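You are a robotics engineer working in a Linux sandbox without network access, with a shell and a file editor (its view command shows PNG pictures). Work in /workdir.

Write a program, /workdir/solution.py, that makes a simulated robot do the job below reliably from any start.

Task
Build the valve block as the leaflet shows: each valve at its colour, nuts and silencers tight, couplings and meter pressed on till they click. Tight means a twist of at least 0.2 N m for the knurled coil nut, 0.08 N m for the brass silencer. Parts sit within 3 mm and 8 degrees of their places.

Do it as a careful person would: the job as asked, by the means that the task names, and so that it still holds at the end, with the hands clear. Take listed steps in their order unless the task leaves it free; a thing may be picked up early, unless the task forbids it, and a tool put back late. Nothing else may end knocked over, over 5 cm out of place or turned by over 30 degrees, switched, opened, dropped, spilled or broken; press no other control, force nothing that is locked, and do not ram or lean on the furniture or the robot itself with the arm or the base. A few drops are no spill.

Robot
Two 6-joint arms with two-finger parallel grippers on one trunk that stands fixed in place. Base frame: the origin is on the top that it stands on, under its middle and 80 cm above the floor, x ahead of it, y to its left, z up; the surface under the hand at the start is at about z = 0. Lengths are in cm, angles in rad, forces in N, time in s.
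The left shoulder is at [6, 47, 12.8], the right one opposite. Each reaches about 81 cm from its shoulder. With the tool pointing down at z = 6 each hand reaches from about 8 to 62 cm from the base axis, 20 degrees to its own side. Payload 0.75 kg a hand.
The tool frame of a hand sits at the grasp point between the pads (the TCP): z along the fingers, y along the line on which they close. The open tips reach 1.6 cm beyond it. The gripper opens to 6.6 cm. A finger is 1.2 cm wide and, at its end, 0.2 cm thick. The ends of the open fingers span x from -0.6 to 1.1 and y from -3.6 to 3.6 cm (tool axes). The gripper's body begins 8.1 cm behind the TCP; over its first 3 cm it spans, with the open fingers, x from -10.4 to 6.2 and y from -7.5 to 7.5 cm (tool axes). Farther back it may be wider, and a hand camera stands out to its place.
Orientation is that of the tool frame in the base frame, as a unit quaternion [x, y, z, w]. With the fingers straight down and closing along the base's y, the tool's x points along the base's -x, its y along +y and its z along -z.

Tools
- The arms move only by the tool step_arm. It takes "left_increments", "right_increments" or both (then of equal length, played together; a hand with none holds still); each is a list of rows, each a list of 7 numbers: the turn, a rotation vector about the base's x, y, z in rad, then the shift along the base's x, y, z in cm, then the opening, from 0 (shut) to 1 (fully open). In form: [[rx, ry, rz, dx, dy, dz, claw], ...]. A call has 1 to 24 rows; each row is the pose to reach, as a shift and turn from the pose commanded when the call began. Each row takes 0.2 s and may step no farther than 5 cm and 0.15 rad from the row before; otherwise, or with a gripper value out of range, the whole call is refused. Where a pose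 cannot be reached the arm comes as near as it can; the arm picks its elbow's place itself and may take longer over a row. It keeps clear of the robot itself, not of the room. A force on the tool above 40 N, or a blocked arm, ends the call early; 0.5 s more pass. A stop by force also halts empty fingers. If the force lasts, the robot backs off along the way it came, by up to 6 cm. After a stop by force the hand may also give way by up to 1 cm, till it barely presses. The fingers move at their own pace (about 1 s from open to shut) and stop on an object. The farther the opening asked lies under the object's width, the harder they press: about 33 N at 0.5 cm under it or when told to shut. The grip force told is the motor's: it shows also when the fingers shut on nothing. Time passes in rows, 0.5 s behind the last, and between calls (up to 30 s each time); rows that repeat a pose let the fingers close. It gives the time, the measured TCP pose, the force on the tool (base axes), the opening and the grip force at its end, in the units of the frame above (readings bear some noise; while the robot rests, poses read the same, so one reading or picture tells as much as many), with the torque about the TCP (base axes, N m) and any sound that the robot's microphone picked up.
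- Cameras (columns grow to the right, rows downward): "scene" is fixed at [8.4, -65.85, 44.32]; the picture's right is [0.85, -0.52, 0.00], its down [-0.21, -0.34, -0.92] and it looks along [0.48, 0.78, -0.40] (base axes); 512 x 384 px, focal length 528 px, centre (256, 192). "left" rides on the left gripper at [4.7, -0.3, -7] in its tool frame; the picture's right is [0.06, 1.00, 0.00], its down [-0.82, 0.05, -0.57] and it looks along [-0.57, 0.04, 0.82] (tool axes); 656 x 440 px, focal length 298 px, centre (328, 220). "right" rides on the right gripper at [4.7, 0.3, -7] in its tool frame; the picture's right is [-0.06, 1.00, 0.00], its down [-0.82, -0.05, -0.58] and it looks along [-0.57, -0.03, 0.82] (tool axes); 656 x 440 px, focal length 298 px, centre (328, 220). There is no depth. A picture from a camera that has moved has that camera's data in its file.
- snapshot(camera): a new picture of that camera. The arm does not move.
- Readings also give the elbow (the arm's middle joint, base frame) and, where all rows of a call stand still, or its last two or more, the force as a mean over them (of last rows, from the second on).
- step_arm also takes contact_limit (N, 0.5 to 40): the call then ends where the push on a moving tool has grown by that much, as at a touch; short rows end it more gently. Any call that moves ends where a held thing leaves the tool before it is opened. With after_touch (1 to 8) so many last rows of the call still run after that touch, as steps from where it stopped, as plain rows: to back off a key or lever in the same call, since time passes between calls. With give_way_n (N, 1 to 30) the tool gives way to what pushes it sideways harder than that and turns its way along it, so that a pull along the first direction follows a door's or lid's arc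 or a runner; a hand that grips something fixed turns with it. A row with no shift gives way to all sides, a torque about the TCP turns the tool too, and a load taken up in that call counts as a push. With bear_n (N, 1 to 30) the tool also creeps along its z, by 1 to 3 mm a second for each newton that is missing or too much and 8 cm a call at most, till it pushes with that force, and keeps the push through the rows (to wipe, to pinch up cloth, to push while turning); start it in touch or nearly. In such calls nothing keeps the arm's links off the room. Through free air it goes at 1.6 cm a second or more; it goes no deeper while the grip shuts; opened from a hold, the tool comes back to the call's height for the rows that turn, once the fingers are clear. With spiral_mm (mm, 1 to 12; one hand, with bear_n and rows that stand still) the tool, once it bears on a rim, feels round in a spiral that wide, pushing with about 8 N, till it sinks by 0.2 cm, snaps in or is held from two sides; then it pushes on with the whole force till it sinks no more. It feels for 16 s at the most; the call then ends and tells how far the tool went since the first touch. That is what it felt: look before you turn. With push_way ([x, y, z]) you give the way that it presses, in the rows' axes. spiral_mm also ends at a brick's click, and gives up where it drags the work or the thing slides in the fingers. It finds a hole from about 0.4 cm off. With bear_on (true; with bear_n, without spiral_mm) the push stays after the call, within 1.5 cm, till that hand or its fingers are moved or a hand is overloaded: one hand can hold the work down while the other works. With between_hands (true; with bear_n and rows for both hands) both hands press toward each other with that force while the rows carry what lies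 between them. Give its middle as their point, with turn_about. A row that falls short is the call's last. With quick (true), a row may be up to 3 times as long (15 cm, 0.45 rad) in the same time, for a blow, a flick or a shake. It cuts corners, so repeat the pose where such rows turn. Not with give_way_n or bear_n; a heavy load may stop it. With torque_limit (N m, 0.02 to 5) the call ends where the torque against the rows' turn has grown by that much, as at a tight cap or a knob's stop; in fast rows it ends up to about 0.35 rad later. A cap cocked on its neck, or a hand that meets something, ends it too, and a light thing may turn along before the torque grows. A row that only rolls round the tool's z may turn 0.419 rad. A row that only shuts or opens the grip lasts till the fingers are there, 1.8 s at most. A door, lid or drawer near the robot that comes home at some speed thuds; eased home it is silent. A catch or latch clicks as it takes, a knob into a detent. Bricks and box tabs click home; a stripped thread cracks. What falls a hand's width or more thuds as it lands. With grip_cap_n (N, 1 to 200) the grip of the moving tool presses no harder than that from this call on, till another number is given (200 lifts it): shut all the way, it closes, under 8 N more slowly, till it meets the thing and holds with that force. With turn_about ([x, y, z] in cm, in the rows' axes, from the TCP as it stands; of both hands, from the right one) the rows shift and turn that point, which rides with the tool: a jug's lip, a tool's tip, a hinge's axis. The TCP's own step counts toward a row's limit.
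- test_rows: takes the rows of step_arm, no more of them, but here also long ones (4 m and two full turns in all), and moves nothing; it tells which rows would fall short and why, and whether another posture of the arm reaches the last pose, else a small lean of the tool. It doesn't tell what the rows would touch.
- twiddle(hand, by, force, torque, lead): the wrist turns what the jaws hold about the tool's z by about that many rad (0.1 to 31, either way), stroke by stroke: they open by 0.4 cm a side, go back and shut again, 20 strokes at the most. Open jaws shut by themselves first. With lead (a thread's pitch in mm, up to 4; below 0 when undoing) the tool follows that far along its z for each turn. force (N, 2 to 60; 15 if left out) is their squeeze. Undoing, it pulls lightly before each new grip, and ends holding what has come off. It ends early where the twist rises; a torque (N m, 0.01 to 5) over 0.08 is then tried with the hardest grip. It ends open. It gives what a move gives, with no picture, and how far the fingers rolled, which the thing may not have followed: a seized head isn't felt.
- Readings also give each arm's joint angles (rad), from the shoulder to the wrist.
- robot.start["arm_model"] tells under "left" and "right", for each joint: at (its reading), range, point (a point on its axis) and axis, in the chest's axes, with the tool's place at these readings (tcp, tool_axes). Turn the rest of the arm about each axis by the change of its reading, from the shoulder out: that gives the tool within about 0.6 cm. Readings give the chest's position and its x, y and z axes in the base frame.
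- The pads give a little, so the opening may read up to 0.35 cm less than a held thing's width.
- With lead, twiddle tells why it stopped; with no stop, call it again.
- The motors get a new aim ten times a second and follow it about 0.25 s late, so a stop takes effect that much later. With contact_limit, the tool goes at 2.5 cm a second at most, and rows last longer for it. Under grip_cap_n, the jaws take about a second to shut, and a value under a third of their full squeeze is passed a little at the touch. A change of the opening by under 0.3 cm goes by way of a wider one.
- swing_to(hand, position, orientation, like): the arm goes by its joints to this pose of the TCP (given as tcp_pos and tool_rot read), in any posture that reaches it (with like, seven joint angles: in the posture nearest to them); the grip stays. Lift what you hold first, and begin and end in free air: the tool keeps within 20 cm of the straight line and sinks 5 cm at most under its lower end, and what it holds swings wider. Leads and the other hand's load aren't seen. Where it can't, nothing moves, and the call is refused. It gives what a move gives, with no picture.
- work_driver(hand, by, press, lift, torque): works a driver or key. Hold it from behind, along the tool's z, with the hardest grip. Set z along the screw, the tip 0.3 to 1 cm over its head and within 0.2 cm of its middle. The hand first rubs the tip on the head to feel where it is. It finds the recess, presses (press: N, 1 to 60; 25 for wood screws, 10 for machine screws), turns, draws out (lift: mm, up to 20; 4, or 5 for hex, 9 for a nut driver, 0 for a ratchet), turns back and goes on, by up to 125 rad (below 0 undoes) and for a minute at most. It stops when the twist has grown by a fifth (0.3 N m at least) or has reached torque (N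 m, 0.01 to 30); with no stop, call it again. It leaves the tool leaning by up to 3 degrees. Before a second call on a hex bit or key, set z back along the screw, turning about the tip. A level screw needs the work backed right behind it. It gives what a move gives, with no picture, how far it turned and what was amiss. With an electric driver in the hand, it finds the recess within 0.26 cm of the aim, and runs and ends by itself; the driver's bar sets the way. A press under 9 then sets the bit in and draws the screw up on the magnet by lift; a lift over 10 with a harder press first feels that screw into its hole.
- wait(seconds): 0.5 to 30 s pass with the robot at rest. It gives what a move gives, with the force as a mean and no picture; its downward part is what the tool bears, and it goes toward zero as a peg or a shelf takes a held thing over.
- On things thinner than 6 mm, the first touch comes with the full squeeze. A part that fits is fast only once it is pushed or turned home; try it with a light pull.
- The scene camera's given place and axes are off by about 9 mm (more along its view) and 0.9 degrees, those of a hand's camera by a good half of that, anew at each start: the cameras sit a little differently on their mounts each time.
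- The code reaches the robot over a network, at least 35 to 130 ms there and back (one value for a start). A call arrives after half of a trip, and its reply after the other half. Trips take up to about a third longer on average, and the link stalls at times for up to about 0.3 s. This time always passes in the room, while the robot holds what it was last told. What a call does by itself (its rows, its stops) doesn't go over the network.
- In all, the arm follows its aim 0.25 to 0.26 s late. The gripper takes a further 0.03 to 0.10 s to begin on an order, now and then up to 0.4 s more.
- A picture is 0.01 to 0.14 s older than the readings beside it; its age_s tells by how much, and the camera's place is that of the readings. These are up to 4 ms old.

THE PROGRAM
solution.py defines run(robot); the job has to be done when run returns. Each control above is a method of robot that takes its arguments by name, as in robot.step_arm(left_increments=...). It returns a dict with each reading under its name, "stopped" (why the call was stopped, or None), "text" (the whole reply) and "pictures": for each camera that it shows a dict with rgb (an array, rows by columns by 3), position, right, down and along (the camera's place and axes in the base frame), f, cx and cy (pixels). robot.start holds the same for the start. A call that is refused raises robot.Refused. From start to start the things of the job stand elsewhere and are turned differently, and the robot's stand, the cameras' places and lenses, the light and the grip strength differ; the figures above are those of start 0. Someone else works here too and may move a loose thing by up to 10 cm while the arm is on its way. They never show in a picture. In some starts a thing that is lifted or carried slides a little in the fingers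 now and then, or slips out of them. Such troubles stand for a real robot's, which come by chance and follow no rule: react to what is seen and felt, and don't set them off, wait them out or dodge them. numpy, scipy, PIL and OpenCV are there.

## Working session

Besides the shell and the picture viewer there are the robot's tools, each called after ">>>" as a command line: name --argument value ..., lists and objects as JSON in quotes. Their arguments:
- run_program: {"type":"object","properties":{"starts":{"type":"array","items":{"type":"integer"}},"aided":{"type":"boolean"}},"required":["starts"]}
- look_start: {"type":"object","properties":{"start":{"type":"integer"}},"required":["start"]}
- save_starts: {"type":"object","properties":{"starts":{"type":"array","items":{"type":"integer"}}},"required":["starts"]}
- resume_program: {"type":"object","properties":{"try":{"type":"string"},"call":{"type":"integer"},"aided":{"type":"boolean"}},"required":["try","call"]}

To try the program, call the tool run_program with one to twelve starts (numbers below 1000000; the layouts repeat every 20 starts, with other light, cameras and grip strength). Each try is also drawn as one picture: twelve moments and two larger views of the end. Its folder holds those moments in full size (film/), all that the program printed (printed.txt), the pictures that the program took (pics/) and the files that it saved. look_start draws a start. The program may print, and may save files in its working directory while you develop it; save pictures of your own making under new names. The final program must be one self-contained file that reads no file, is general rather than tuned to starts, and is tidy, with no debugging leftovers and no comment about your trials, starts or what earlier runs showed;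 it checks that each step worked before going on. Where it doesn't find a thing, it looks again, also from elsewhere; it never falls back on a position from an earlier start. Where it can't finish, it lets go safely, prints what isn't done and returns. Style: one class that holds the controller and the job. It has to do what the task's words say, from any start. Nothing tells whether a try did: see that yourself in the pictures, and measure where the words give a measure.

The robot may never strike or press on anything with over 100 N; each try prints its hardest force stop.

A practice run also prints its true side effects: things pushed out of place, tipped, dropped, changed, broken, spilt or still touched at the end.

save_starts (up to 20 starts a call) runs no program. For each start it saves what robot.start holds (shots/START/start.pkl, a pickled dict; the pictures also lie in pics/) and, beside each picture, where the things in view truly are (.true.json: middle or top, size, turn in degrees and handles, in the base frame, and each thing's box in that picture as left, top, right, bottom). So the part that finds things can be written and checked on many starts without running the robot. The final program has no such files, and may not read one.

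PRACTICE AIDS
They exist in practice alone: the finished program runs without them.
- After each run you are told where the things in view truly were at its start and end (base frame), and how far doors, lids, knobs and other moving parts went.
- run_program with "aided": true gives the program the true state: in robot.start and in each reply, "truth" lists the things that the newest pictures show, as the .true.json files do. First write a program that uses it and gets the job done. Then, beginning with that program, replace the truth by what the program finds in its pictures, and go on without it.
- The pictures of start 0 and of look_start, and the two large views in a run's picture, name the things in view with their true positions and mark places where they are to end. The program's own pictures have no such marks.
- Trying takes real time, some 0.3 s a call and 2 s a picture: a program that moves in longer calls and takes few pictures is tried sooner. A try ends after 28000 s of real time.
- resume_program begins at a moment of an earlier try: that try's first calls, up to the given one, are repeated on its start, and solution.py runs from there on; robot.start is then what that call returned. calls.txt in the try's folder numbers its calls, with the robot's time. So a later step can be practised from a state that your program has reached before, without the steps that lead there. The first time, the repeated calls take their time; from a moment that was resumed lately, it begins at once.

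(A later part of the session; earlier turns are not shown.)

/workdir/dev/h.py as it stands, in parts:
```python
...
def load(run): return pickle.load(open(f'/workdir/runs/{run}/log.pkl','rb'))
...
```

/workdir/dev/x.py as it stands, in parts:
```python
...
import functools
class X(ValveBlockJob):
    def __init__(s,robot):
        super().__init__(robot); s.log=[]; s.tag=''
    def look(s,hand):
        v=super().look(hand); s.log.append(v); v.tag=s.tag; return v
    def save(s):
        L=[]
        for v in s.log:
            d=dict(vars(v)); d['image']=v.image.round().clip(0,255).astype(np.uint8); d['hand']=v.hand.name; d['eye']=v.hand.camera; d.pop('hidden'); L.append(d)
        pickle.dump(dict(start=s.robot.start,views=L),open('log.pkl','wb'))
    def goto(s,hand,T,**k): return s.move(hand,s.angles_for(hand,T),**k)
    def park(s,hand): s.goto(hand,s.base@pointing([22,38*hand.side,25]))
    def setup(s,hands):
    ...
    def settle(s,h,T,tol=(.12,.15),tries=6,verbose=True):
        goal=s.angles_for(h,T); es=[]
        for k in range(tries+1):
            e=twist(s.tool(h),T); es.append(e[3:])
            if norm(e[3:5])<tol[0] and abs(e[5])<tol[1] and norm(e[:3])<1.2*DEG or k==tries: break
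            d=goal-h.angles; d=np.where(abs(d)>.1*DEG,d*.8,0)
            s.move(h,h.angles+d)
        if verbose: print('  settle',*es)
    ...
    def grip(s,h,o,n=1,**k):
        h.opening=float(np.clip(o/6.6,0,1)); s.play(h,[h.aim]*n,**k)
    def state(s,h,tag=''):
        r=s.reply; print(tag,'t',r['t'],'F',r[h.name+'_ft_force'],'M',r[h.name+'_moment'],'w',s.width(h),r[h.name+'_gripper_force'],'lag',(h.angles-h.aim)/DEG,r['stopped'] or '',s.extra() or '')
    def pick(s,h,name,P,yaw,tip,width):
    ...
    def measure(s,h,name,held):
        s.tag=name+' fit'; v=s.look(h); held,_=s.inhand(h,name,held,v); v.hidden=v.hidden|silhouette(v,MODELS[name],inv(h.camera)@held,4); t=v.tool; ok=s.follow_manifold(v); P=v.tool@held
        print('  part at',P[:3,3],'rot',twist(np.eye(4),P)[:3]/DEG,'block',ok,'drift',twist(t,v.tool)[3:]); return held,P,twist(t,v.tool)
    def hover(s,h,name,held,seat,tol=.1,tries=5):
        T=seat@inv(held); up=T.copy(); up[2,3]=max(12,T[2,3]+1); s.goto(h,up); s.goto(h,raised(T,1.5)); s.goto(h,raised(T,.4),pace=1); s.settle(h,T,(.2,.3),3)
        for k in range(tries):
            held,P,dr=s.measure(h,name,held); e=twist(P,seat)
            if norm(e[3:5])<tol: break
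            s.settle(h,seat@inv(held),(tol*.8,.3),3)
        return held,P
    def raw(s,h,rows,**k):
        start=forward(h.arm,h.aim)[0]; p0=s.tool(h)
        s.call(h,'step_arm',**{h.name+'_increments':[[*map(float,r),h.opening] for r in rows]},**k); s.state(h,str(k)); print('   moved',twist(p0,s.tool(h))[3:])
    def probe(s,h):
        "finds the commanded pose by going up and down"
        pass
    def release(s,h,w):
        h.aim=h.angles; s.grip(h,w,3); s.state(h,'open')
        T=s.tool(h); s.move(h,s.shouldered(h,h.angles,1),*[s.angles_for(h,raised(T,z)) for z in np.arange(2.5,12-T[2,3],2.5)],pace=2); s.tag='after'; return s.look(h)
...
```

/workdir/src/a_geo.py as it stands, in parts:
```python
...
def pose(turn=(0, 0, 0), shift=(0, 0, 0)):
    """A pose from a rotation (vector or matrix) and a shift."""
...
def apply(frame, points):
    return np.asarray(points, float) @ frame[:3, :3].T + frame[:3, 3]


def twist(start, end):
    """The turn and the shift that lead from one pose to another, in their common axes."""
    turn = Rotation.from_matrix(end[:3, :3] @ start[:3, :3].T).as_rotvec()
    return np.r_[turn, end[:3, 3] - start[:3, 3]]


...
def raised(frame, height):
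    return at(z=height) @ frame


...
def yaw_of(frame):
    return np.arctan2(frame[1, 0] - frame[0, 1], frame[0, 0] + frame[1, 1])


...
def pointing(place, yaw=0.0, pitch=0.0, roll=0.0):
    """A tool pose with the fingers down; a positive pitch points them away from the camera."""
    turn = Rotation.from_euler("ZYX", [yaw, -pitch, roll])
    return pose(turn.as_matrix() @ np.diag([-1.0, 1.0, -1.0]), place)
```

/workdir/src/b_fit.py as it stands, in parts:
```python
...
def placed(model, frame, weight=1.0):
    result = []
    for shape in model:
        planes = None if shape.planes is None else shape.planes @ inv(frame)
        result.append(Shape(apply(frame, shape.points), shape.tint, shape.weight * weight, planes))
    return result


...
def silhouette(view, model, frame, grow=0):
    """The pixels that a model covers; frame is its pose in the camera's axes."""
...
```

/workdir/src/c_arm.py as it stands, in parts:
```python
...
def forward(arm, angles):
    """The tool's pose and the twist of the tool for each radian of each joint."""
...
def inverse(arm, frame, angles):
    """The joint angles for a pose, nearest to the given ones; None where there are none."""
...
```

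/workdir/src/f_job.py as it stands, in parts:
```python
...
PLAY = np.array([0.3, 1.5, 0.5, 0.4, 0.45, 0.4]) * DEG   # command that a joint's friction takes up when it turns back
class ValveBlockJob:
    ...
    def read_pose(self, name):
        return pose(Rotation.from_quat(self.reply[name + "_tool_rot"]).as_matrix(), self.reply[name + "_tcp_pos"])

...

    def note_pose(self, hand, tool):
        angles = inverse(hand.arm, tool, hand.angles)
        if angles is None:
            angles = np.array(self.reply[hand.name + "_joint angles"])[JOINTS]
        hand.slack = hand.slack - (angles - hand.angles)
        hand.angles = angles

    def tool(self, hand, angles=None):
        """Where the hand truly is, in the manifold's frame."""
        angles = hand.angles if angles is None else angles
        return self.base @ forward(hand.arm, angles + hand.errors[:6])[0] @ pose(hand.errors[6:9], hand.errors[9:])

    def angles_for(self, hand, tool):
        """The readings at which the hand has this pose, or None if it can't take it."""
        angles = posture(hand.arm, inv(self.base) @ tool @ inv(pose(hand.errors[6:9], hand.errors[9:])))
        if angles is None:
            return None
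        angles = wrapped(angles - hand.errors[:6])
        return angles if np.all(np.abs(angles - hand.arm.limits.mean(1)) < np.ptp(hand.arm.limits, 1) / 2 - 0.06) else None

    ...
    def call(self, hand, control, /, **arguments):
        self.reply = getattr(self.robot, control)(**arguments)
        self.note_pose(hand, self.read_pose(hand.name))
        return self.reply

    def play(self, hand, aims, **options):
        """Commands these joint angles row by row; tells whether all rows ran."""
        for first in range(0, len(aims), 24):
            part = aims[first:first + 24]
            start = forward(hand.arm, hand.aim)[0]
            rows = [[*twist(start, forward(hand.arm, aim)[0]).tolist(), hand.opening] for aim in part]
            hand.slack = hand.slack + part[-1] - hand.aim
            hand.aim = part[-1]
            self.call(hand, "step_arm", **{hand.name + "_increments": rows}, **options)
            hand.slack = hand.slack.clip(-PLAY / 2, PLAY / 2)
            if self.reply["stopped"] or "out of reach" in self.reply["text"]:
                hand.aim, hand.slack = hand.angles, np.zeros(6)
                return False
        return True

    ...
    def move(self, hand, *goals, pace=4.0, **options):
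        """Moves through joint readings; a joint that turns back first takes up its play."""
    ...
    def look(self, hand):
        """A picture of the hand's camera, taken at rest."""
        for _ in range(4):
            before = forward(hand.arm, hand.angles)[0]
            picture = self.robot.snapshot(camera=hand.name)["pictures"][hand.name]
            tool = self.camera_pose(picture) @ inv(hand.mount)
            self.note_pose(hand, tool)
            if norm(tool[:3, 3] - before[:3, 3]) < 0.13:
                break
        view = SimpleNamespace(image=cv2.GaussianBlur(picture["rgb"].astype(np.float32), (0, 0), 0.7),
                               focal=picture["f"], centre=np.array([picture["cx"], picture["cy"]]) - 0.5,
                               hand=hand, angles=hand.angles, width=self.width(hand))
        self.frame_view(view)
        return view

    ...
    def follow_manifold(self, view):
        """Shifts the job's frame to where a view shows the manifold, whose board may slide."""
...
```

View /tmp/a.png

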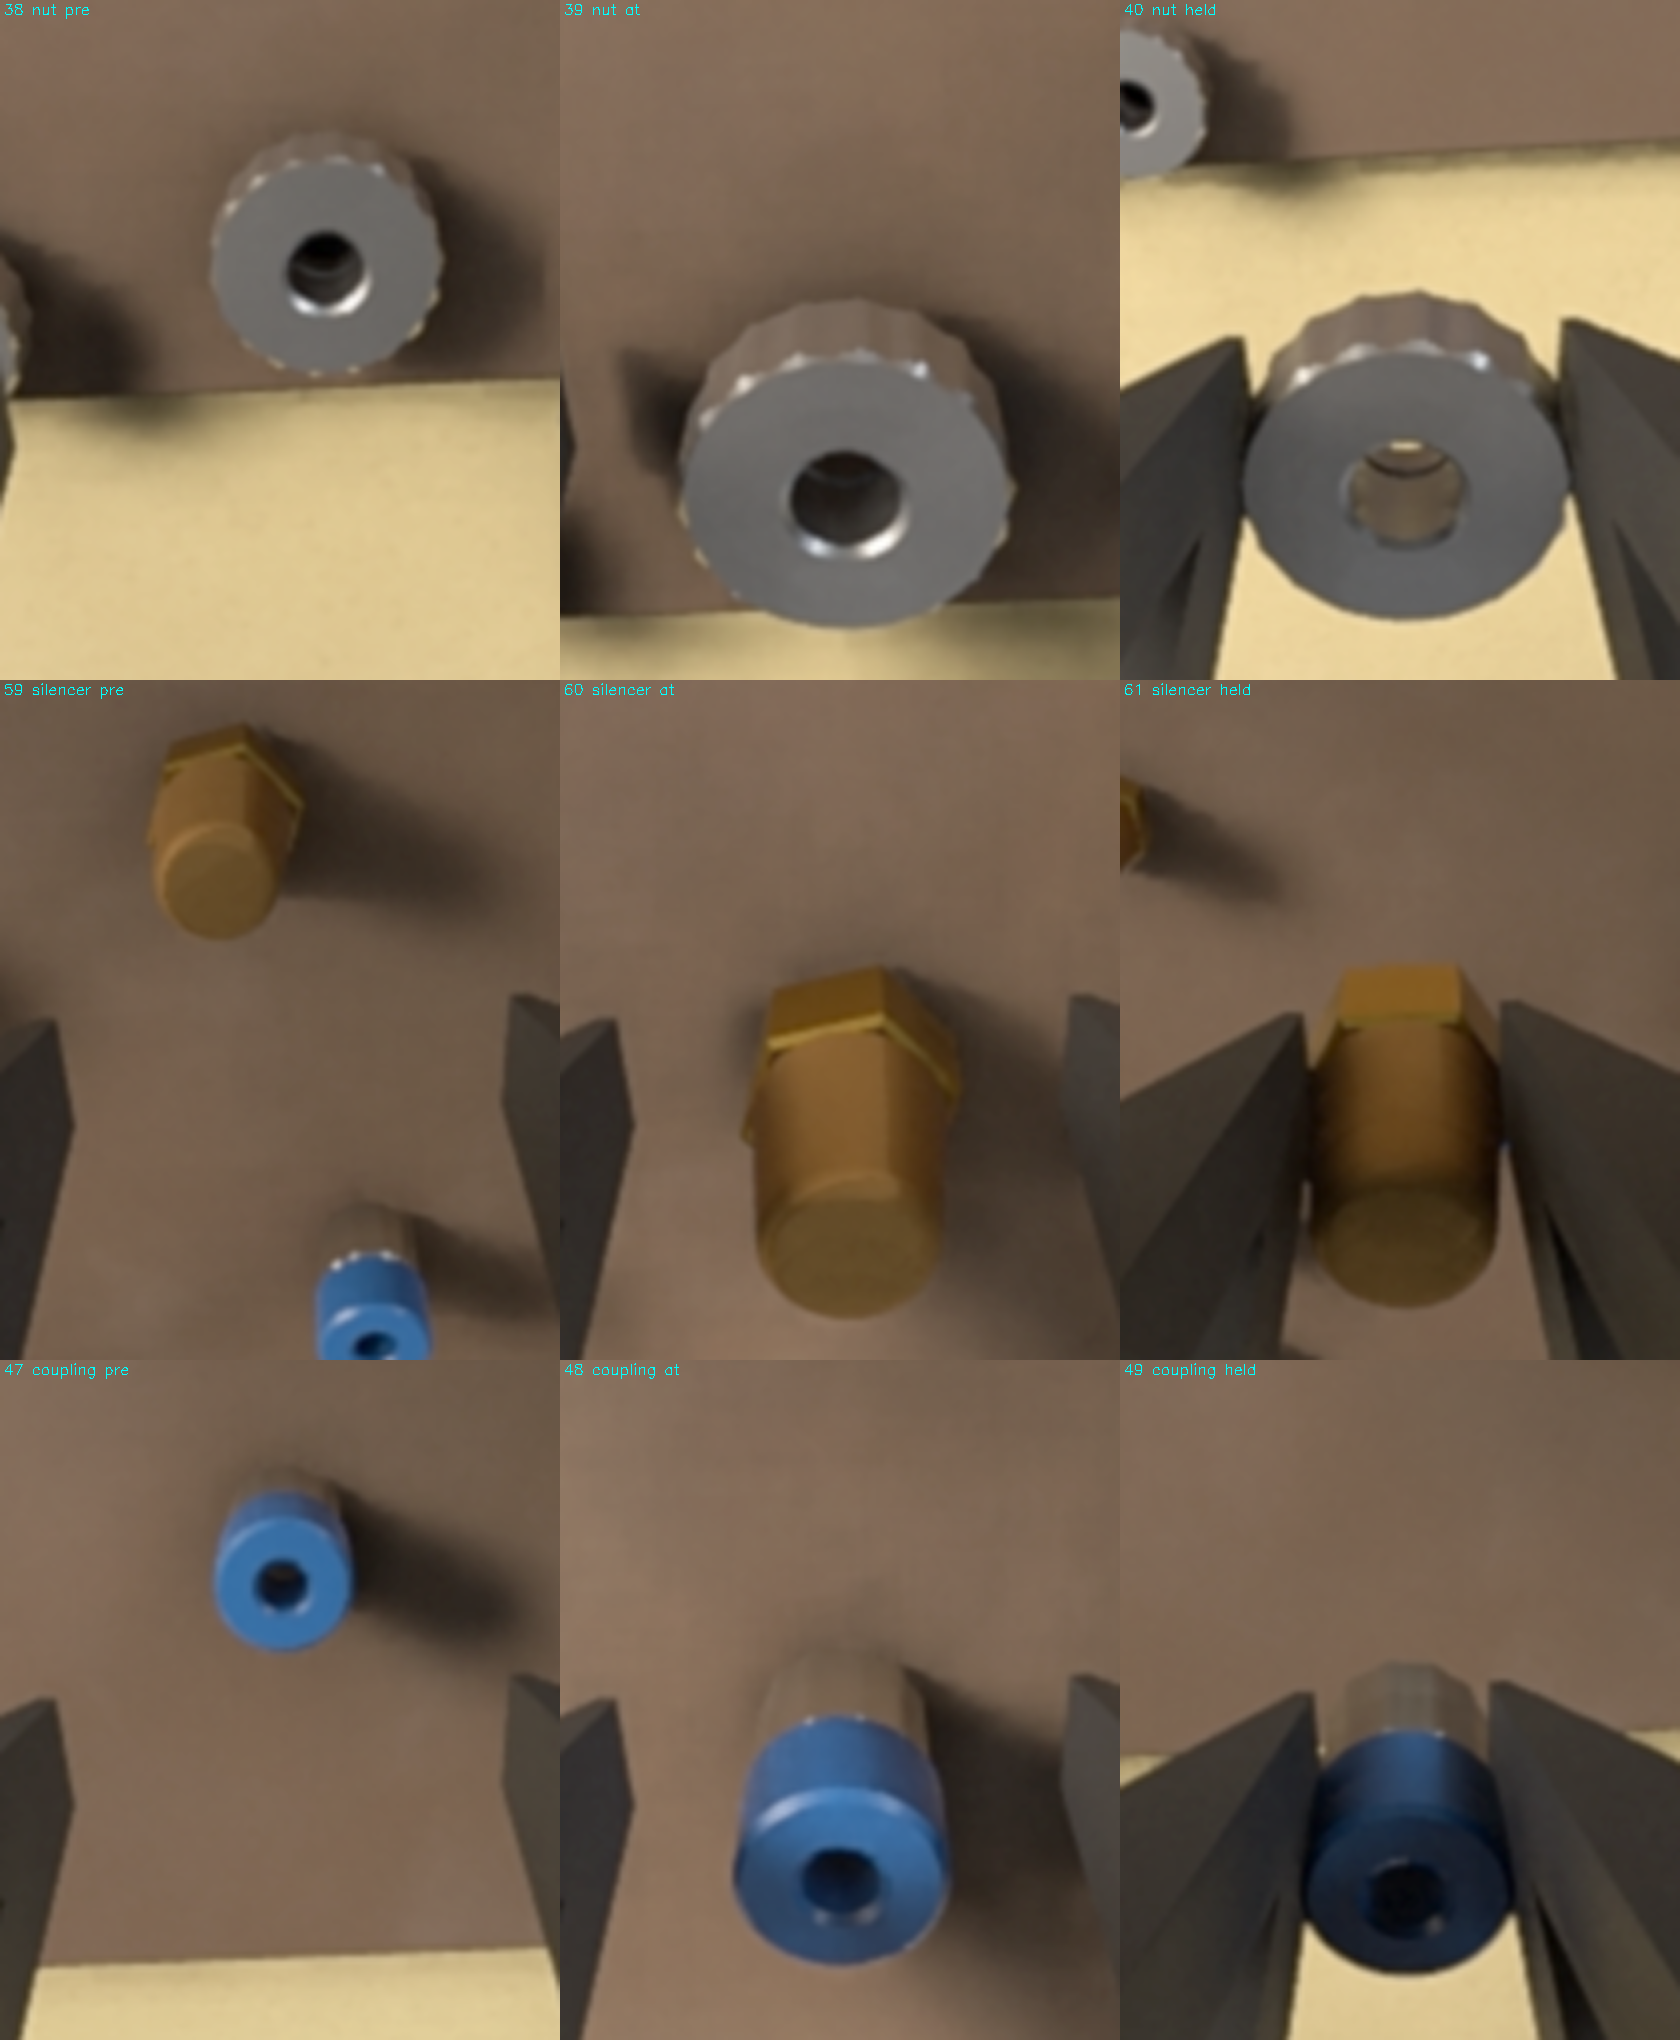

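```bash
cd /workdir; python3 - <<'E'
s=open('src/f_job.py').read()
s=s.replace("""        hand.slack = hand.slack - (angles - hand.angles)
        hand.angles = angles""","""        hand.slack = (hand.slack - (angles - hand.angles)).clip(-PLAY / 2, PLAY / 2)
        hand.angles = angles""")
s=s.replace("""            hand.slack = hand.slack.clip(-PLAY / 2, PLAY / 2)
""","")
open('src/f_job.py','w').write(s)
s=open('dev/x.py').read()
s=s.replace("""class X(ValveBlockJob):
    def __init__(s,robot):
        super().__init__(robot); s.log=[]; s.tag=''
""","""class Proxy:
    def __init__(p,robot): p.robot=robot; p.start=robot.start; p.Refused=robot.Refused; p.n=0; p.last=None
    def __getattr__(p,name):
        def f(**k):
            r=getattr(p.robot,name)(**k); p.n+=1; p.last=r; return r
        return f
class X(ValveBlockJob):
    def __init__(s,robot,resume=None):
        robot=Proxy(robot); s.log=[]; s.tag=''; s.calls=[]
        if resume:
            d=pickle.load(open(resume,'rb')); robot.n=d.pop('n'); vars(s).update(d); s.robot=robot
        else: super().__init__(robot)
    def checkpoint(s,name,**extra):
        pickle.dump(dict(n=s.robot.n,reply={k:v for k,v in s.reply.items() if k!='pictures'},base=s.base,scene=s.scene,hands=s.hands,**extra),open(name+'.pkl','wb')); print('CHECKPOINT',name,s.robot.n)
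    def call(s,hand,control,/,**k):
        r=super().call(hand,control,**k); n=hand.name
        s.calls.append(dict(n=s.robot.n,hand=n,t=r['t'],angles=hand.angles,aim=hand.aim,F=r[n+'_ft_force'],M=r[n+'_moment'],opt={a:b for a,b in k.items() if 'incr' not in a},stopped=r['stopped'],tag=s.tag)); return r
    def true(s,name,near):
        c=apply(inv(s.base),near); T=[t for t in s.robot.last.get('truth',[]) if name in t['name']]
        if T: t=min(T,key=lambda t:norm(t['centre']-c)); print('   TRUE',t['name'],t['centre'],t['yaw'],t['tilt'],np.array(t['foot_top_z'])-4.5)
""")
s=s.replace("pickle.dump(dict(start=s.robot.start,views=L)","pickle.dump(dict(start=s.robot.start,views=L,calls=s.calls,arms={h.name:h.arm for h in s.hands})")
s=s.replace("return held,P,twist(t,v.tool)","s.true(name,P[:3,3]); return held,P,twist(t,v.tool)")
s=s.replace("    def probe(s,h):","""    def roll(s,h,to,step=.4,**k):
        a=h.aim.copy(); b=a.copy(); b[5]=to; n=int(np.ceil(abs(to-a[5])/step)); p0=s.tool(h); q0=h.angles[5]
        axis=forward(h.arm,a)[0][:3,2]*np.sign(forward(h.arm,a)[1][:3,5]@forward(h.arm,a)[0][:3,2])
        s.play(h,[a+(b-a)*(i+1)/n for i in range(n)],**k); s.state(h,'roll '+str(k)); print('   rolled',round(h.angles[5]-q0,2),'moved',twist(p0,s.tool(h))[3:])
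    def probe(s,h):""")
open('dev/x.py','w').write(s)
E
cat > solution.py <<'E'
import sys; sys.path.insert(0,'/workdir/dev')
from x import *
def run(robot):
    s=X(robot); L,R=s.hands; s.setup([L,R])
    def insert(h,name,held,seat,top,force=6,spiral=5):
        held,P=s.hover(h,name,held,raised(seat,top-seat[2,3]+.4),tries=3)
        s.checkpoint(name.split()[-1]+'_hover',held=held)
        s.raw(h,[[0]*6]*(2 if spiral else 8),bear_n=force,**({'spiral_mm':spiral} if spiral else {})); h.aim=h.angles
        held,P,_=s.measure(h,name,held); return held,P
    def down(h,name,held,P,z):
        if P[2,3]>z+.9:
            T=s.tool(h); T[:2,3]-=P[:2,3]
            s.move(h,*[s.angles_for(h,raised(T,-d)) for d in np.linspace(0,P[2,3]-z-.3,4)[1:]],pace=.6); s.state(h,'down'); s.measure(h,name,held)
    try:
        h=L; held=s.pick(h,'gasket',at(12.1,19.5,-1.5),0,-.15,3.2)
        held,P=insert(h,'gasket',held,at(0,0,0),7.02); down(h,'gasket',held,P,0); s.release(h,4.6)
        held=s.pick(h,'yellow valve',at(6.1,32.8,-3.1,-65*DEG),0,.9,3.2)
        held,P=insert(h,'yellow valve',held,at(0,0,.6),7.02); down(h,'yellow valve',held,P,.6); s.release(h,4.6)
        s.park(L); h=R
        held=s.pick(h,'coil',at(20.9,-26.2,-3.1),0,.9,3.0)
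        held,P=insert(h,'coil',held,at(0,0,3.2),7.02); down(h,'coil',held,P,3.2); s.release(h,4.4)
        s.checkpoint('stack')
        held=s.pick(h,'nut',at(13.2,-17.4,-2.2),0,.45,2.6)
        held,P=insert(h,'nut',held,at(0,0,5.8),7.02,5,3)
        s.checkpoint('nut_on',held=held)
        s.roll(h,-2.8,bear_n=4); s.measure(h,'nut',held)
        for k in range(8):
            s.roll(h,2.8,step=.3,bear_n=4,torque_limit=.15); stop=s.reply['stopped']; s.measure(h,'nut',held)
            if stop: break
            s.grip(h,3.6); s.state(h,'open'); s.roll(h,-2.8); s.measure(h,'nut',held); s.grip(h,0); s.state(h,'shut')
        s.checkpoint('nut_down',held=held)
        for k in range(6):
            if h.aim[5]>2.9: break
            s.roll(h,h.aim[5]+.1,step=.05); s.measure(h,'nut',held)
        s.release(h,4.4)
    finally: s.save()
E
```

```text
(no output)
```

>>> run_program --starts '[9,29]' --aided true

```text
start 9: the program ran to its end; ended at 230 s after 167 calls; force stops 0; side effects: none; picture: runs/012_start9/film.png
truly, at the start (base frame, cm): valve gasket middle [42.1, 26.0, 3.3], turned -90.0 degrees; blue valve middle [29.2, 22.4, 3.6], turned 127.0 degrees; solenoid coil middle [51.8, -3.9, 2.7], turned 2.0 degrees; valve gasket middle [42.1, 19.5, 3.3], turned -90.0 degrees; yellow valve middle [36.1, 32.8, 2.7], turned -155.0 degrees; solenoid coil middle [45.2, 2.0, 3.6], turned 57.0 degrees; valve gasket middle [42.1, 13.0, 3.3], turned -90.0 degrees; red valve middle [20.7, 27.9, 3.6], turned -161.0 degrees; solenoid coil middle [50.9, -26.2, 2.7], turned -126.0 degrees; knurled coil nut middle [43.2, -17.4, 3.0], turned -58.0 degrees; outlet coupling middle [38.1, -11.5, 3.6], turned -57.0 degrees; knurled coil nut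 middle [43.9, -22.3, 3.0], turned 159.0 degrees; outlet coupling middle [31.2, -20.6, 3.6], turned 120.0 degrees; knurled coil nut middle [39.6, -27.9, 3.0], turned 90.0 degrees; outlet coupling middle [35.0, -27.1, 3.6], turned -90.0 degrees; brass silencer middle [24.2, -22.2, 3.8], turned -109.0 degrees
truly, at the end (base frame, cm): valve gasket middle [42.3, 26.2, 3.3], turned -90.0 degrees; blue valve middle [29.4, 22.6, 3.6], turned 127.0 degrees; solenoid coil middle [51.9, -3.8, 2.7], turned 2.0 degrees; valve gasket middle [30.5, 1.0, 4.8], turned -90.0 degrees; yellow valve middle [30.5, 1.0, 6.4], turned -89.0 degrees; solenoid coil middle [45.4, 2.2, 3.6], turned 57.0 degrees; valve gasket middle [42.2, 13.2, 3.3], turned -90.0 degrees; red valve middle [20.9, 28.2, 3.6], turned -161.0 degrees; solenoid coil middle [30.4, 1.0, 9.0], turned -101.0 degrees; knurled coil nut middle [30.5, 1.0, 11.7], turned 102.0 degrees; outlet coupling middle [38.3, -11.3, 3.6], turned -57.0 degrees; knurled coil nut middle [44.1, -22.1, 3.0], turned 159.0 degrees; outlet coupling middle [31.4, -20.4, 3.6], turned 120.0 degrees; outlet coupling middle [35.2, -26.9, 3.6], turned -90.0 degrees; brass silencer middle [24.4, -22.0, 3.8], turned -109.0 degrees; brass silencer middle [25.7, -28.2, 3.8], turned 92.0 degrees
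d 0.67 moved [-0.03 -0.42 -0.2 ]
 held score 0.23 [-0.7  -0.54  8.44] [-0.5   0.    2.16]
  part at [ 0.83 -1.77  4.8 ] rot [  3.5    4.01 172.33] block False drift [0. 0. 0.]
   TRUE knurled coil nut [30.5, 1.0, 11.7] 96.0 0 [6.5 8. ]
CHECKPOINT nut_down 145
roll {} t 217.1 F [-6.8, -12.1, -3.2] M [0.21, -0.04, 0.02] w 0.0 24.0 lag [-0.08  0.32 -1.03  0.01  0.69 -0.33]  
   rolled 0.1 moved [-0.01  0.19  0.22]
 held score 0.23 [-0.7  -0.54  8.44] [-0.52 -0.    2.15]
  part at [ 0.94 -1.62  5.02] rot [  3.01   4.06 166.81] block False drift [0. 0. 0.]
   TRUE knurled coil nut [30.5, 1.0, 11.7] 96.0 0 [6.5 8. ]
roll {} t 218.8 F [3.5, 7.8, 6.1] M [-0.19, 0.08, 0.04] w 0.0 23.5 lag [ 0.02  0.39 -1.03 -0.25  0.63 -0.2 ]  
   rolled 0.1 moved [-0.11  0.11 -0.05]
 held score 0.33 [-0.7  -0.54  8.44] [-0.62 -0.    2.07]
  part at [ 0.91 -1.52  5.03] rot [  2.67   3.97 161.17] block False drift [0. 0. 0.]
   TRUE knurled coil nut [30.5, 1.0, 11.7] 96.0 0 [6.5 8. ]
roll {} t 220.5 F [2.6, 3.3, 3.9] M [0.08, 0.03, 0.05] w 0.0 24.1 lag [-0.06  0.35 -0.81 -0.26  0.44 -0.47]  
   rolled 0.1 moved [-0.1   0.05 -0.07]
 held score 0.34 [-0.7  -0.54  8.44] [-0.72 -0.01  1.99]
  part at [ 0.86 -1.48  5.02] rot [  2.57   3.97 155.3 ] block False drift [0. 0. 0.]
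   TRUE knurled coil nut [30.5, 1.0, 11.7] 97.0 0 [6.5 8. ]
roll {} t 222.2 F [0.4, -1.6, 1.4] M [0.12, 0.03, 0.06] w 0.0 23.8 lag [-0.03  0.3  -0.71 -0.38  0.34 -0.25]  
   rolled 0.1 moved [-0.11  0.09  0.01]
 held score 0.17 [-0.7  -0.54  8.44] [-0.39  0.01  2.24]
  part at [ 1.19 -1.6   4.73] rot [  2.06   4.   149.46] block False drift [0. 0. 0.]
   TRUE knurled coil nut [30.5, 1.0, 11.7] 97.0 0 [6.5 8. ]
roll {} t 223.7 F [1.4, 2.0, 2.0] M [-0.09, 0.07, 0.0] w 0.0 24.3 lag [ 0.04  0.36 -0.82 -0.54  0.47  0.03]  
   rolled 0.1 moved [-0.11  0.13  0.03]
 held score 0.19 [-0.7  -0.54  8.44] [-0.69 -0.01  2.02]
  part at [ 0.97 -1.41  4.98] rot [  1.91   3.92 143.66] block False drift [0. 0. 0.]
   TRUE knurled coil nut [30.5, 1.0, 11.7] 97.0 0 [6.5 8. ]
roll {} t 225.4 F [-4.9, -11.3, -2.4] M [0.19, -0.06, -0.01] w 0.0 23.9 lag [ 0.21  0.32 -0.72 -0.82  0.5   0.41]  
   rolled 0.11 moved [-0.19  0.12  0.  ]
 held score 0.17 [-0.7  -0.54  8.44] [-0.31 -0.03  2.27]
  part at [ 1.27 -1.56  4.72] rot [  1.47   4.   137.84] block False drift [0. 0. 0.]
   TRUE knurled coil nut [30.5, 1.0, 11.7] 97.0 0 [6.5 8. ]
open t 227.6 F [2.3, 2.5, 2.7] M [-0.19, 0.05, 0.03] w 4.42 0.1 lag [ 0.08 -0.01 -0.06  0.16 -0.32 -0.27]

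start 29: the program ran to its end; ended at 214 s after 162 calls; force stops 0; side effects: none; picture: runs/012_start29/film.png
truly, at the start (base frame, cm): valve gasket middle [42.1, 26.0, 3.3], turned -90.0 degrees; blue valve middle [29.2, 22.4, 3.6], turned 127.0 degrees; solenoid coil middle [51.8, -3.9, 2.7], turned 2.0 degrees; valve gasket middle [42.1, 19.5, 3.3], turned -90.0 degrees; yellow valve middle [36.1, 32.8, 2.7], turned -155.0 degrees; solenoid coil middle [45.2, 2.0, 3.6], turned 57.0 degrees; valve gasket middle [42.1, 13.0, 3.3], turned -90.0 degrees; red valve middle [20.7, 27.9, 3.6], turned -161.0 degrees; solenoid coil middle [50.9, -26.2, 2.7], turned -126.0 degrees; knurled coil nut middle [43.2, -17.4, 3.0], turned -58.0 degrees; outlet coupling middle [38.1, -11.5, 3.6], turned -57.0 degrees; knurled coil nut middle [43.9, -22.3, 3.0], turned 159.0 degrees; outlet coupling middle [31.2, -20.6, 3.6], turned 120.0 degrees; knurled coil nut middle [39.6, -27.9, 3.0], turned 90.0 degrees; outlet coupling middle [35.0, -27.1, 3.6], turned -90.0 degrees; brass silencer middle [24.2, -22.2, 3.8], turned -109.0 degrees
truly, at the end (base frame, cm): valve gasket middle [42.2, 26.2, 3.3], turned -90.0 degrees; blue valve middle [29.3, 22.6, 3.6], turned 127.0 degrees; solenoid coil middle [51.9, -3.8, 2.7], turned 2.0 degrees; valve gasket middle [30.7, 1.7, 4.8], turned -90.0 degrees; yellow valve middle [30.7, 1.7, 6.4], turned -89.0 degrees; solenoid coil middle [45.4, 2.2, 3.6], turned 57.0 degrees; valve gasket middle [42.2, 13.2, 3.3], turned -90.0 degrees; red valve middle [20.9, 28.2, 3.6], turned -161.0 degrees; solenoid coil middle [30.7, 1.7, 9.0], turned -70.0 degrees; knurled coil nut middle [30.6, 1.7, 11.7],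 turned 147.0 degrees; outlet coupling middle [38.3, -11.3, 3.6], turned -57.0 degrees; outlet coupling middle [31.3, -20.4, 3.6], turned 120.0 degrees; brass silencer middle [24.3, -22.0, 3.8], turned -109.0 degrees; brass silencer middle [25.6, -28.2, 3.8], turned 92.0 degrees; pressure meter middle [35.7, 18.7, 3.9], turned -90.0 degrees; valve block middle [29.1, 1.7, 6.9], turned -89.0 degrees
 
   rolled 2.1 moved [ 0.72 -0.34 -1.36]
 held score 0.06 [-0.43 -0.95  6.08] [-0.17 -0.04  2.22]
  part at [ 2.41 -1.37  3.2 ] rot [ 1.05  1.77 92.57] block False drift [0. 0. 0.]
   TRUE knurled coil nut [30.7, 1.7, 11.7] 150.0 0 [6.5 8. ]
CHECKPOINT nut_down 147
roll {} t 204.8 F [3.1, 5.9, 1.5] M [0.0, 0.08, -0.01] w 0.0 20.9 lag [-0.04  0.12 -0.24 -0.06  0.23 -0.08]  
   rolled 0.1 moved [-0.12  0.05 -0.02]
 held score 0.09 [-0.43 -0.95  6.08] [-0.37  0.    2.07]
  part at [ 2.35 -1.17  3.33] rot [ 0.95  1.7  87.09] block False drift [0. 0. 0.]
   TRUE knurled coil nut [30.7, 1.7, 11.7] 150.0 0 [6.5 8. ]
roll {} t 205.8 F [-2.0, -4.1, -1.9] M [0.24, -0.04, 0.01] w 0.0 20.5 lag [-0.02 -0.    0.04 -0.12  0.18 -0.26]  
   rolled 0.1 moved [-0.13 -0.03 -0.03]
 held score 0.13 [-0.43 -0.95  6.08] [-0.37  0.    2.07]
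  part at [ 2.35 -1.26  3.32] rot [ 0.78  1.74 81.39] block False drift [0. 0. 0.]
   TRUE knurled coil nut [30.7, 1.7, 11.7] 150.0 0 [6.5 8. ]
roll {} t 207.0 F [-1.3, -2.2, 0.8] M [0.18, -0.1, 0.03] w 0.0 20.8 lag [-0.04 -0.07  0.18 -0.37  0.06 -0.3 ]  
   rolled 0.1 moved [-0.01  0.   -0.03]
 held score 0.04 [-0.43 -0.95  6.08] [-0.23  0.    2.19]
  part at [ 2.46 -1.42  3.2 ] rot [ 0.34  1.54 75.79] block False drift [0. 0. 0.]
   TRUE knurled coil nut [30.7, 1.7, 11.7] 150.0 0 [6.5 8. ]
roll {} t 208.1 F [-4.1, -9.2, -1.6] M [0.29, -0.05, 0.09] w 0.0 20.4 lag [-0.01 -0.03  0.05 -0.44  0.52 -0.48]  
   rolled 0.1 moved [-0.15 -0.09 -0.  ]
 held score 0.04 [-0.43 -0.95  6.08] [-0.23  0.01  2.19]
  part at [ 2.41 -1.55  3.24] rot [ 0.08  1.74 70.29] block False drift [0. 0. 0.]
   TRUE knurled coil nut [30.7, 1.7, 11.7] 150.0 0 [6.5 8. ]
roll {} t 209.2 F [-4.4, -6.4, -1.3] M [0.09, -0.14, 0.09] w 0.0 20.6 lag [-0.07 -0.04  0.04 -0.52  0.56 -0.72]  
   rolled 0.1 moved [-0.02 -0.02 -0.02]
 held score 0.01 [-0.43 -0.95  6.08] [-0.29  0.    2.14]
  part at [ 2.53 -1.57  3.28] rot [-0.25  1.52 64.76] block False drift [0. 0. 0.]
   TRUE knurled coil nut [30.7, 1.7, 11.7] 151.0 0 [6.5 8. ]
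roll {} t 210.3 F [-0.5, -2.2, -0.3] M [-0.26, 0.05, 0.01] w 0.0 20.4 lag [ 0.06  0.08 -0.24 -0.62  0.78  0.01]  
   rolled 0.11 moved [-0.13  0.11  0.02]
 held score 0.1 [-0.43 -0.95  6.08] [-0.38  0.    2.06]
  part at [ 2.54 -1.44  3.38] rot [-0.44  1.27 58.44] block False drift [0. 0. 0.]
   TRUE knurled coil nut [30.7, 1.7, 11.7] 151.0 0 [6.5 8. ]
open t 212.2 F [0.4, -8.1, -0.9] M [0.25, -0.01, 0.0] w 4.34 0.1 lag [-2.1   0.04 -0.17 -0.49  0.13  0.29]
```

```bash
cd /workdir; for r in 012_start9 012_start29; do echo == $r; sed -n '/^nut score/,/CHECKPOINT nut_down/p' runs/$r/printed.txt | cut -c1-300; done
```

```text
== 012_start9
nut score 0.77 [-0.34 -0.05  0.2 ] arrive [0.13 0.56 0.24]
  settle [ 0.03 -0.04 -0.3 ]
  settle [0.11 0.09 0.06]
 at score 0.71 [ 0.03 -0.01 -0.11] in hand [-0.18  0.1   2.02]
shut t 174.0 F [-3.6, -3.7, 3.3] M [0.18, -0.09, -0.05] w 2.44 30.9 lag [-0.22 -0.93 -0.1   0.74  0.64 -0.76]  
up t 177.1 F [-0.3, 0.7, -4.7] M [0.16, -0.12, 0.0] w 2.44 30.9 lag [-0.22  1.96 -1.49  0.96  1.18 -0.54]  
 held score 0.59 [-0.7  -0.54  8.44] [-0.3  -0.01  2.06]
  settle [ 0.07  0.15 -0.58] [ 0.13  0.18 -0.04] [ 0.14 -0.01 -0.01]
 held score 0.58 [-0.7  -0.54  8.44] [-0.45 -0.01  2.24]
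  part at [ 0.08 -0.02  7.21] rot [ 0.09  0.17 -0.12] block True drift [ 0.11 -0.02 -0.04]
   TRUE knurled coil nut [30.0, 0.0, 12.7] -50.0 1 [7.5 9. ]
CHECKPOINT nut_hover 131
{'bear_n': 5, 'spiral_mm': 3} t 201.4 F [1.0, 4.2, 17.8] M [-0.42, 0.19, 0.03] w 2.42 31.2 lag [-0.37 -1.25  4.14  0.5  -4.4  -0.81]  ['the right tool went since the first touch: [-0.12, -0.07, -0.12]']
   moved [ 0.   -0.01 -1.08]
 held score 0.55 [-0.7  -0.54  8.44] [-0.55 -0.    2.13]
  part at [0.17 0.08 6.25] rot [ 1.46 -0.48  0.38] block True drift [0.01 0.05 0.01]
   TRUE knurled coil nut [30.0, 0.0, 11.8] -49.0 0 [6.5 8. ]
CHECKPOINT nut_on 133
roll {'bear_n': 4} t 203.5 F [0.2, 1.9, 0.4] M [0.22, -0.03, -0.05] w 0.0 24.2 lag [0. 0. 0. 0. 0. 0.] stopped in row 6 (right hand): the held thing left the tool; the commanded pose is now the measured one 
   rolled -1.59 moved [ 0.94 -0.83 -0.11]
 held score 0.37 [-0.7  -0.54  8.44] [-0.68 -0.01  2.03]
  part at [ 0.53 -0.32  6.22] rot [ 0.91  0.97 89.55] block False drift [0. 0. 0.]
   TRUE knurled coil nut [30.6, 1.0, 11.8] -47.0 0 [6.5 8. ]
roll {'bear_n': 4, 'torque_limit': 0.15} t 207.2 F [-7.2, -4.1, 8.5] M [-0.23, 0.07, 0.1] w 0.0 24.0 lag [   2.23    1.52   -1.91    1.16    1.76 -360.39]  
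   rolled -2.84 moved [-2.3   1.13 -0.35]
 held score 0.02 [-0.7  -0.54  8.44] [-0.48  0.    2.18]
  part at [-1.7  -0.36  5.74] rot [  -2.46   -1.39 -105.49] block False drift [0. 0. 0.]
   TRUE knurled coil nut [30.7, 1.0, 11.8] -48.0 0 [6.5 8. ]
open t 208.9 F [-12.6, -7.2, 9.3] M [-0.17, -0.18, -0.03] w 3.43 0.0 lag [   3.57    1.43   -2.16    1.53    2.45 -359.08]  
roll {} t 212.4 F [5.1, -3.5, 1.4] M [0.21, 0.55, -0.04] w 3.48 0.1 lag [-3.14  1.72 -0.86 -0.11  0.58  1.01]  
   rolled 0.68 moved [ 5.97 -2.77 -0.97]
 held score 0.15 [-0.7  -0.54  8.44] [-0.72  0.05  2.72]
  part at [ 2.62 -2.84  4.44] rot [  -2.29   -3.74 -150.96] block False drift [0. 0. 0.]
   TRUE knurled coil nut [30.4, 0.8, 11.7] 77.0 0 [6.4 7.9]
shut t 214.0 F [2.5, -1.3, 3.2] M [-0.13, 0.01, 0.01] w 0.0 23.7 lag [-1.21  1.72 -0.78  0.62  0.34  0.78]  
roll {'bear_n': 4, 'torque_limit': 0.15} t 215.5 F [-6.0, -11.4, -1.7] M [0.17, -0.17, 0.02] w 0.0 24.4 lag [0. 0. 0. 0. 0. 0.] stopped in row 4 (right hand): the torque grew by the amount asked; the commanded pose is now the measured one 
   rolled 0.67 moved [-0.03 -0.42 -0.2 ]
 held score 0.23 [-0.7  -0.54  8.44] [-0.5   0.    2.16]
  part at [ 0.83 -1.77  4.8 ] rot [  3.5    4.01 172.33] block False drift [0. 0. 0.]
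   TRUE knurled coil nut [30.5, 1.0, 11.7] 96.0 0 [6.5 8. ]
CHECKPOINT nut_down 145
== 012_start29
nut score 0.82 [-0.12 -0.01  0.02] arrive [-0.1  -0.04 -0.5 ]
  settle [ 0.13  0.14 -0.11]
  settle [0.27 0.16 0.39] [0.24 0.14 0.4 ] [0.24 0.12 0.26] [ 0.06 -0.02  0.07]
 at score 0.77 [-0.   -0.03 -0.05] in hand [-0.08 -0.03  1.98]
shut t 169.8 F [-7.3, -6.1, 0.9] M [0.13, -0.21, 0.04] w 2.48 28.1 lag [-0.28 -0.75  0.48  0.8   0.26 -0.67]  
up t 172.8 F [1.3, 1.5, -5.9] M [0.12, -0.18, -0.01] w 2.48 28.4 lag [ 0.18  1.8  -1.07  0.3   0.92 -0.25]  
 held score 0.67 [-0.44 -0.95  6.08] [-0.2 -0.   2.2]
  settle [-0.08  0.01 -0.29]
 held score 0.65 [-0.44 -0.95  6.08] [-0.2  -0.    2.19]
  part at [ 0.07 -0.09  7.76] rot [ 0.15 -0.03 -0.21] block True drift [-0.   -0.05  0.02]
   TRUE knurled coil nut [30.0, -0.1, 13.3] -52.0 1 [8.  9.5]
  settle [-0.07  0.09 -0.34] [-0.15  0.01 -0.03] [ 0.02  0.11 -0.1 ] [ 0.03  0.11 -0.1 ]
 held score 0.63 [-0.44 -0.95  6.08] [-0.2  -0.    2.19]
  part at [-0.06 -0.16  7.56] rot [-0.12  0.03  0.12] block True drift [-0.02 -0.01  0.03]
   TRUE knurled coil nut [29.8, -0.1, 13.0] -51.0 1 [7.8 9.3]
  settle [ 0.05  0.15 -0.14] [-0.03 -0.06 -0.06]
 held score 0.64 [-0.44 -0.95  6.08] [-0.2  -0.    2.19]
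  part at [0.03 0.03 7.47] rot [ 0.05 -0.09  0.12] block True drift [-0.   -0.01 -0.02]
   TRUE knurled coil nut [29.9, 0.1, 13.0] -51.0 1 [7.7 9.2]
CHECKPOINT nut_hover 132
{'bear_n': 5, 'spiral_mm': 3} t 187.1 F [2.7, 5.8, 4.3] M [-0.21, 0.02, -0.01] w 2.48 27.7 lag [-0.28 -1.37  4.34  0.15 -3.98 -0.19] stopped in row 2 (right hand): it sank and bears again, or is held from two sides; the commanded pose is now the measured one ['the right tool went since the first tou
   moved [ 0.06 -0.11 -1.22]
 held score 0.65 [-0.43 -0.95  6.08] [-0.23  0.    2.19]
  part at [0.18 0.03 6.27] rot [ 1.22 -0.72 -0.16] block True drift [ 0.03  0.05 -0.01]
   TRUE knurled coil nut [30.0, 0.0, 11.8] -50.0 0 [6.5 8. ]
CHECKPOINT nut_on 134
roll {'bear_n': 4} t 189.3 F [6.6, 10.4, 3.9] M [-0.24, 0.04, -0.01] w 0.0 15.1 lag [0. 0. 0. 0. 0. 0.] stopped in row 8 (right hand): the held thing left the tool; the commanded pose is now the measured one 
   rolled -2.1 moved [ 1.48 -0.81 -0.76]
 held score 0.23 [-0.43 -0.95  6.08] [-0.39  0.    2.05]
  part at [ 1.27 -0.52  5.62] rot [  2.56   2.04 117.82] block False drift [0. 0. 0.]
   TRUE knurled coil nut [30.4, 1.0, 11.8] -47.0 0 [6.5 8. ]
roll {'bear_n': 4, 'torque_limit': 0.15} t 194.1 F [-3.8, 12.6, 13.3] M [-0.24, -0.1, 0.12] w 0.0 14.8 lag [   3.16    1.73   -2.76    1.85    2.21 -360.47]  
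   rolled -2.37 moved [-3.17  1.64 -0.08]
 held score 0.16 [-0.43 -0.95  6.08] [-0.32  0.    2.11]
  part at [-1.74  0.56  5.48] rot [  -4.65    0.02 -103.01] block False drift [0. 0. 0.]
   TRUE knurled coil nut [30.7, 1.4, 11.8] -83.0 0 [6.5 8. ]
open t 195.6 F [-12.9, -5.0, 8.3] M [-0.03, -0.18, 0.06] w 3.4 0.1 lag [   4.02    1.46   -2.98    2.35    2.98 -360.01]  
roll {} t 199.0 F [-2.4, -15.4, -3.0] M [0.16, -0.15, -0.04] w 3.53 0.1 lag [-2.79  0.96  0.17  0.78  0.14  0.64]  
   rolled 0.69 moved [ 5.94 -3.15 -1.22]
 held score 0.15 [-0.43 -0.95  6.08] [-0.45  0.08  2.88]
  part at [ 3.   -2.42  3.89] rot [  -5.49   -2.57 -149.18] block False drift [0. 0. 0.]
   TRUE knurled coil nut [30.5, 1.1, 11.7] 46.0 0 [6.4 7.9]
shut t 200.4 F [-6.7, -13.6, -2.4] M [0.2, -0.19, 0.01] w 0.0 21.0 lag [-0.62  1.53 -0.83  1.14  1.16  0.21]  
roll {'bear_n': 4, 'torque_limit': 0.15} t 203.6 F [3.6, 6.9, 2.3] M [-0.24, 0.02, 0.0] w 0.0 21.3 lag [0. 0. 0. 0. 0. 0.] stopped in row 9 (right hand): the torque grew by the amount asked; the commanded pose is now the measured one 
   rolled 2.1 moved [ 0.72 -0.34 -1.36]
 held score 0.06 [-0.43 -0.95  6.08] [-0.17 -0.04  2.22]
  part at [ 2.41 -1.37  3.2 ] rot [ 1.05  1.77 92.57] block False drift [0. 0. 0.]
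   TRUE knurled coil nut [30.7, 1.7, 11.7] 150.0 0 [6.5 8. ]
CHECKPOINT nut_down 147
```

```bash
cd /workdir; python3 - <<'E'
s=open('src/f_job.py').read()
old=s[s.index("    def note_pose"):s.index("    def tool(self")]
new='''    def note_pose(self, hand, tool, near):
        angles = inverse(hand.arm, tool, near)
        angles = near if angles is None else angles
        hand.slack = (hand.slack - (angles - hand.angles)).clip(-PLAY / 2, PLAY / 2)
        hand.angles = angles

'''
s=s.replace(old,new)
s=s.replace("self.note_pose(hand, self.read_pose(hand.name))","self.note_pose(hand, self.read_pose(hand.name), np.array(self.reply[hand.name + \"_joint angles\"])[JOINTS])")
s=s.replace("self.note_pose(hand, tool)\n","self.note_pose(hand, tool, hand.angles)\n")
open('src/f_job.py','w').write(s)
E
cat > solution.py <<'E'
import sys; sys.path.insert(0,'/workdir/dev')
from x import *
def run(robot):
    s=X(robot,'/workdir/runs/012_start29/nut_on.pkl'); L,h=s.hands
    s.scene=s.scene+placed(MODELS['gasket'],at())+placed(MODELS['yellow valve'],at(z=.6))+placed(MODELS['coil'],at(z=3.2))
    def see(z):
        s.tag='screw'; v=s.look(h); hid=v.hidden; v.hidden=hid|silhouette(v,MODELS['nut'],inv(v.camera)@at(z=z),6); t=v.tool; ok=s.follow_manifold(v); v.hidden=hid
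        r=fit([(v,inv(v.camera),v.hidden)],MODELS['nut'],at(z=z),[1e-3]*3+[.01,.01,.3],(8,4,2))
        print('   block',ok,'drift',twist(t,v.tool)[3:],'tool',v.tool[:3,3],'axis',v.tool[:2,2]/DEG,'nut',r.pose[:3,3],round(r.score,2)); s.true('nut',[0,0,7]); return r.pose[2,3]
    try:
        z=6.55; print(h.angles,h.arm.limits)
        for k in range(10):
            s.roll(h,2.9,step=.3 if z>6.0 else .12,torque_limit=.15); stop=s.reply['stopped']; z=see(z)
            if stop: break
            s.grip(h,3.8); s.roll(h,-2.9); z=see(z)
            T=s.tool(h); T=pointing([0,0,z+.45+1.55],yaw_of(T@pose((0,np.pi,0)))); s.settle(h,T,(.08,.2),4); s.grip(h,0); s.state(h,'shut')
        s.checkpoint('nut_down')
        for k in range(8):
            if h.aim[5]>2.95: break
            s.roll(h,h.aim[5]+.04,step=.02); see(z)
            if abs(s.reply['right_moment'][2])>.5: break
        s.release(h,4.4)
    finally: s.save()
E
```

```text
(no output)
```

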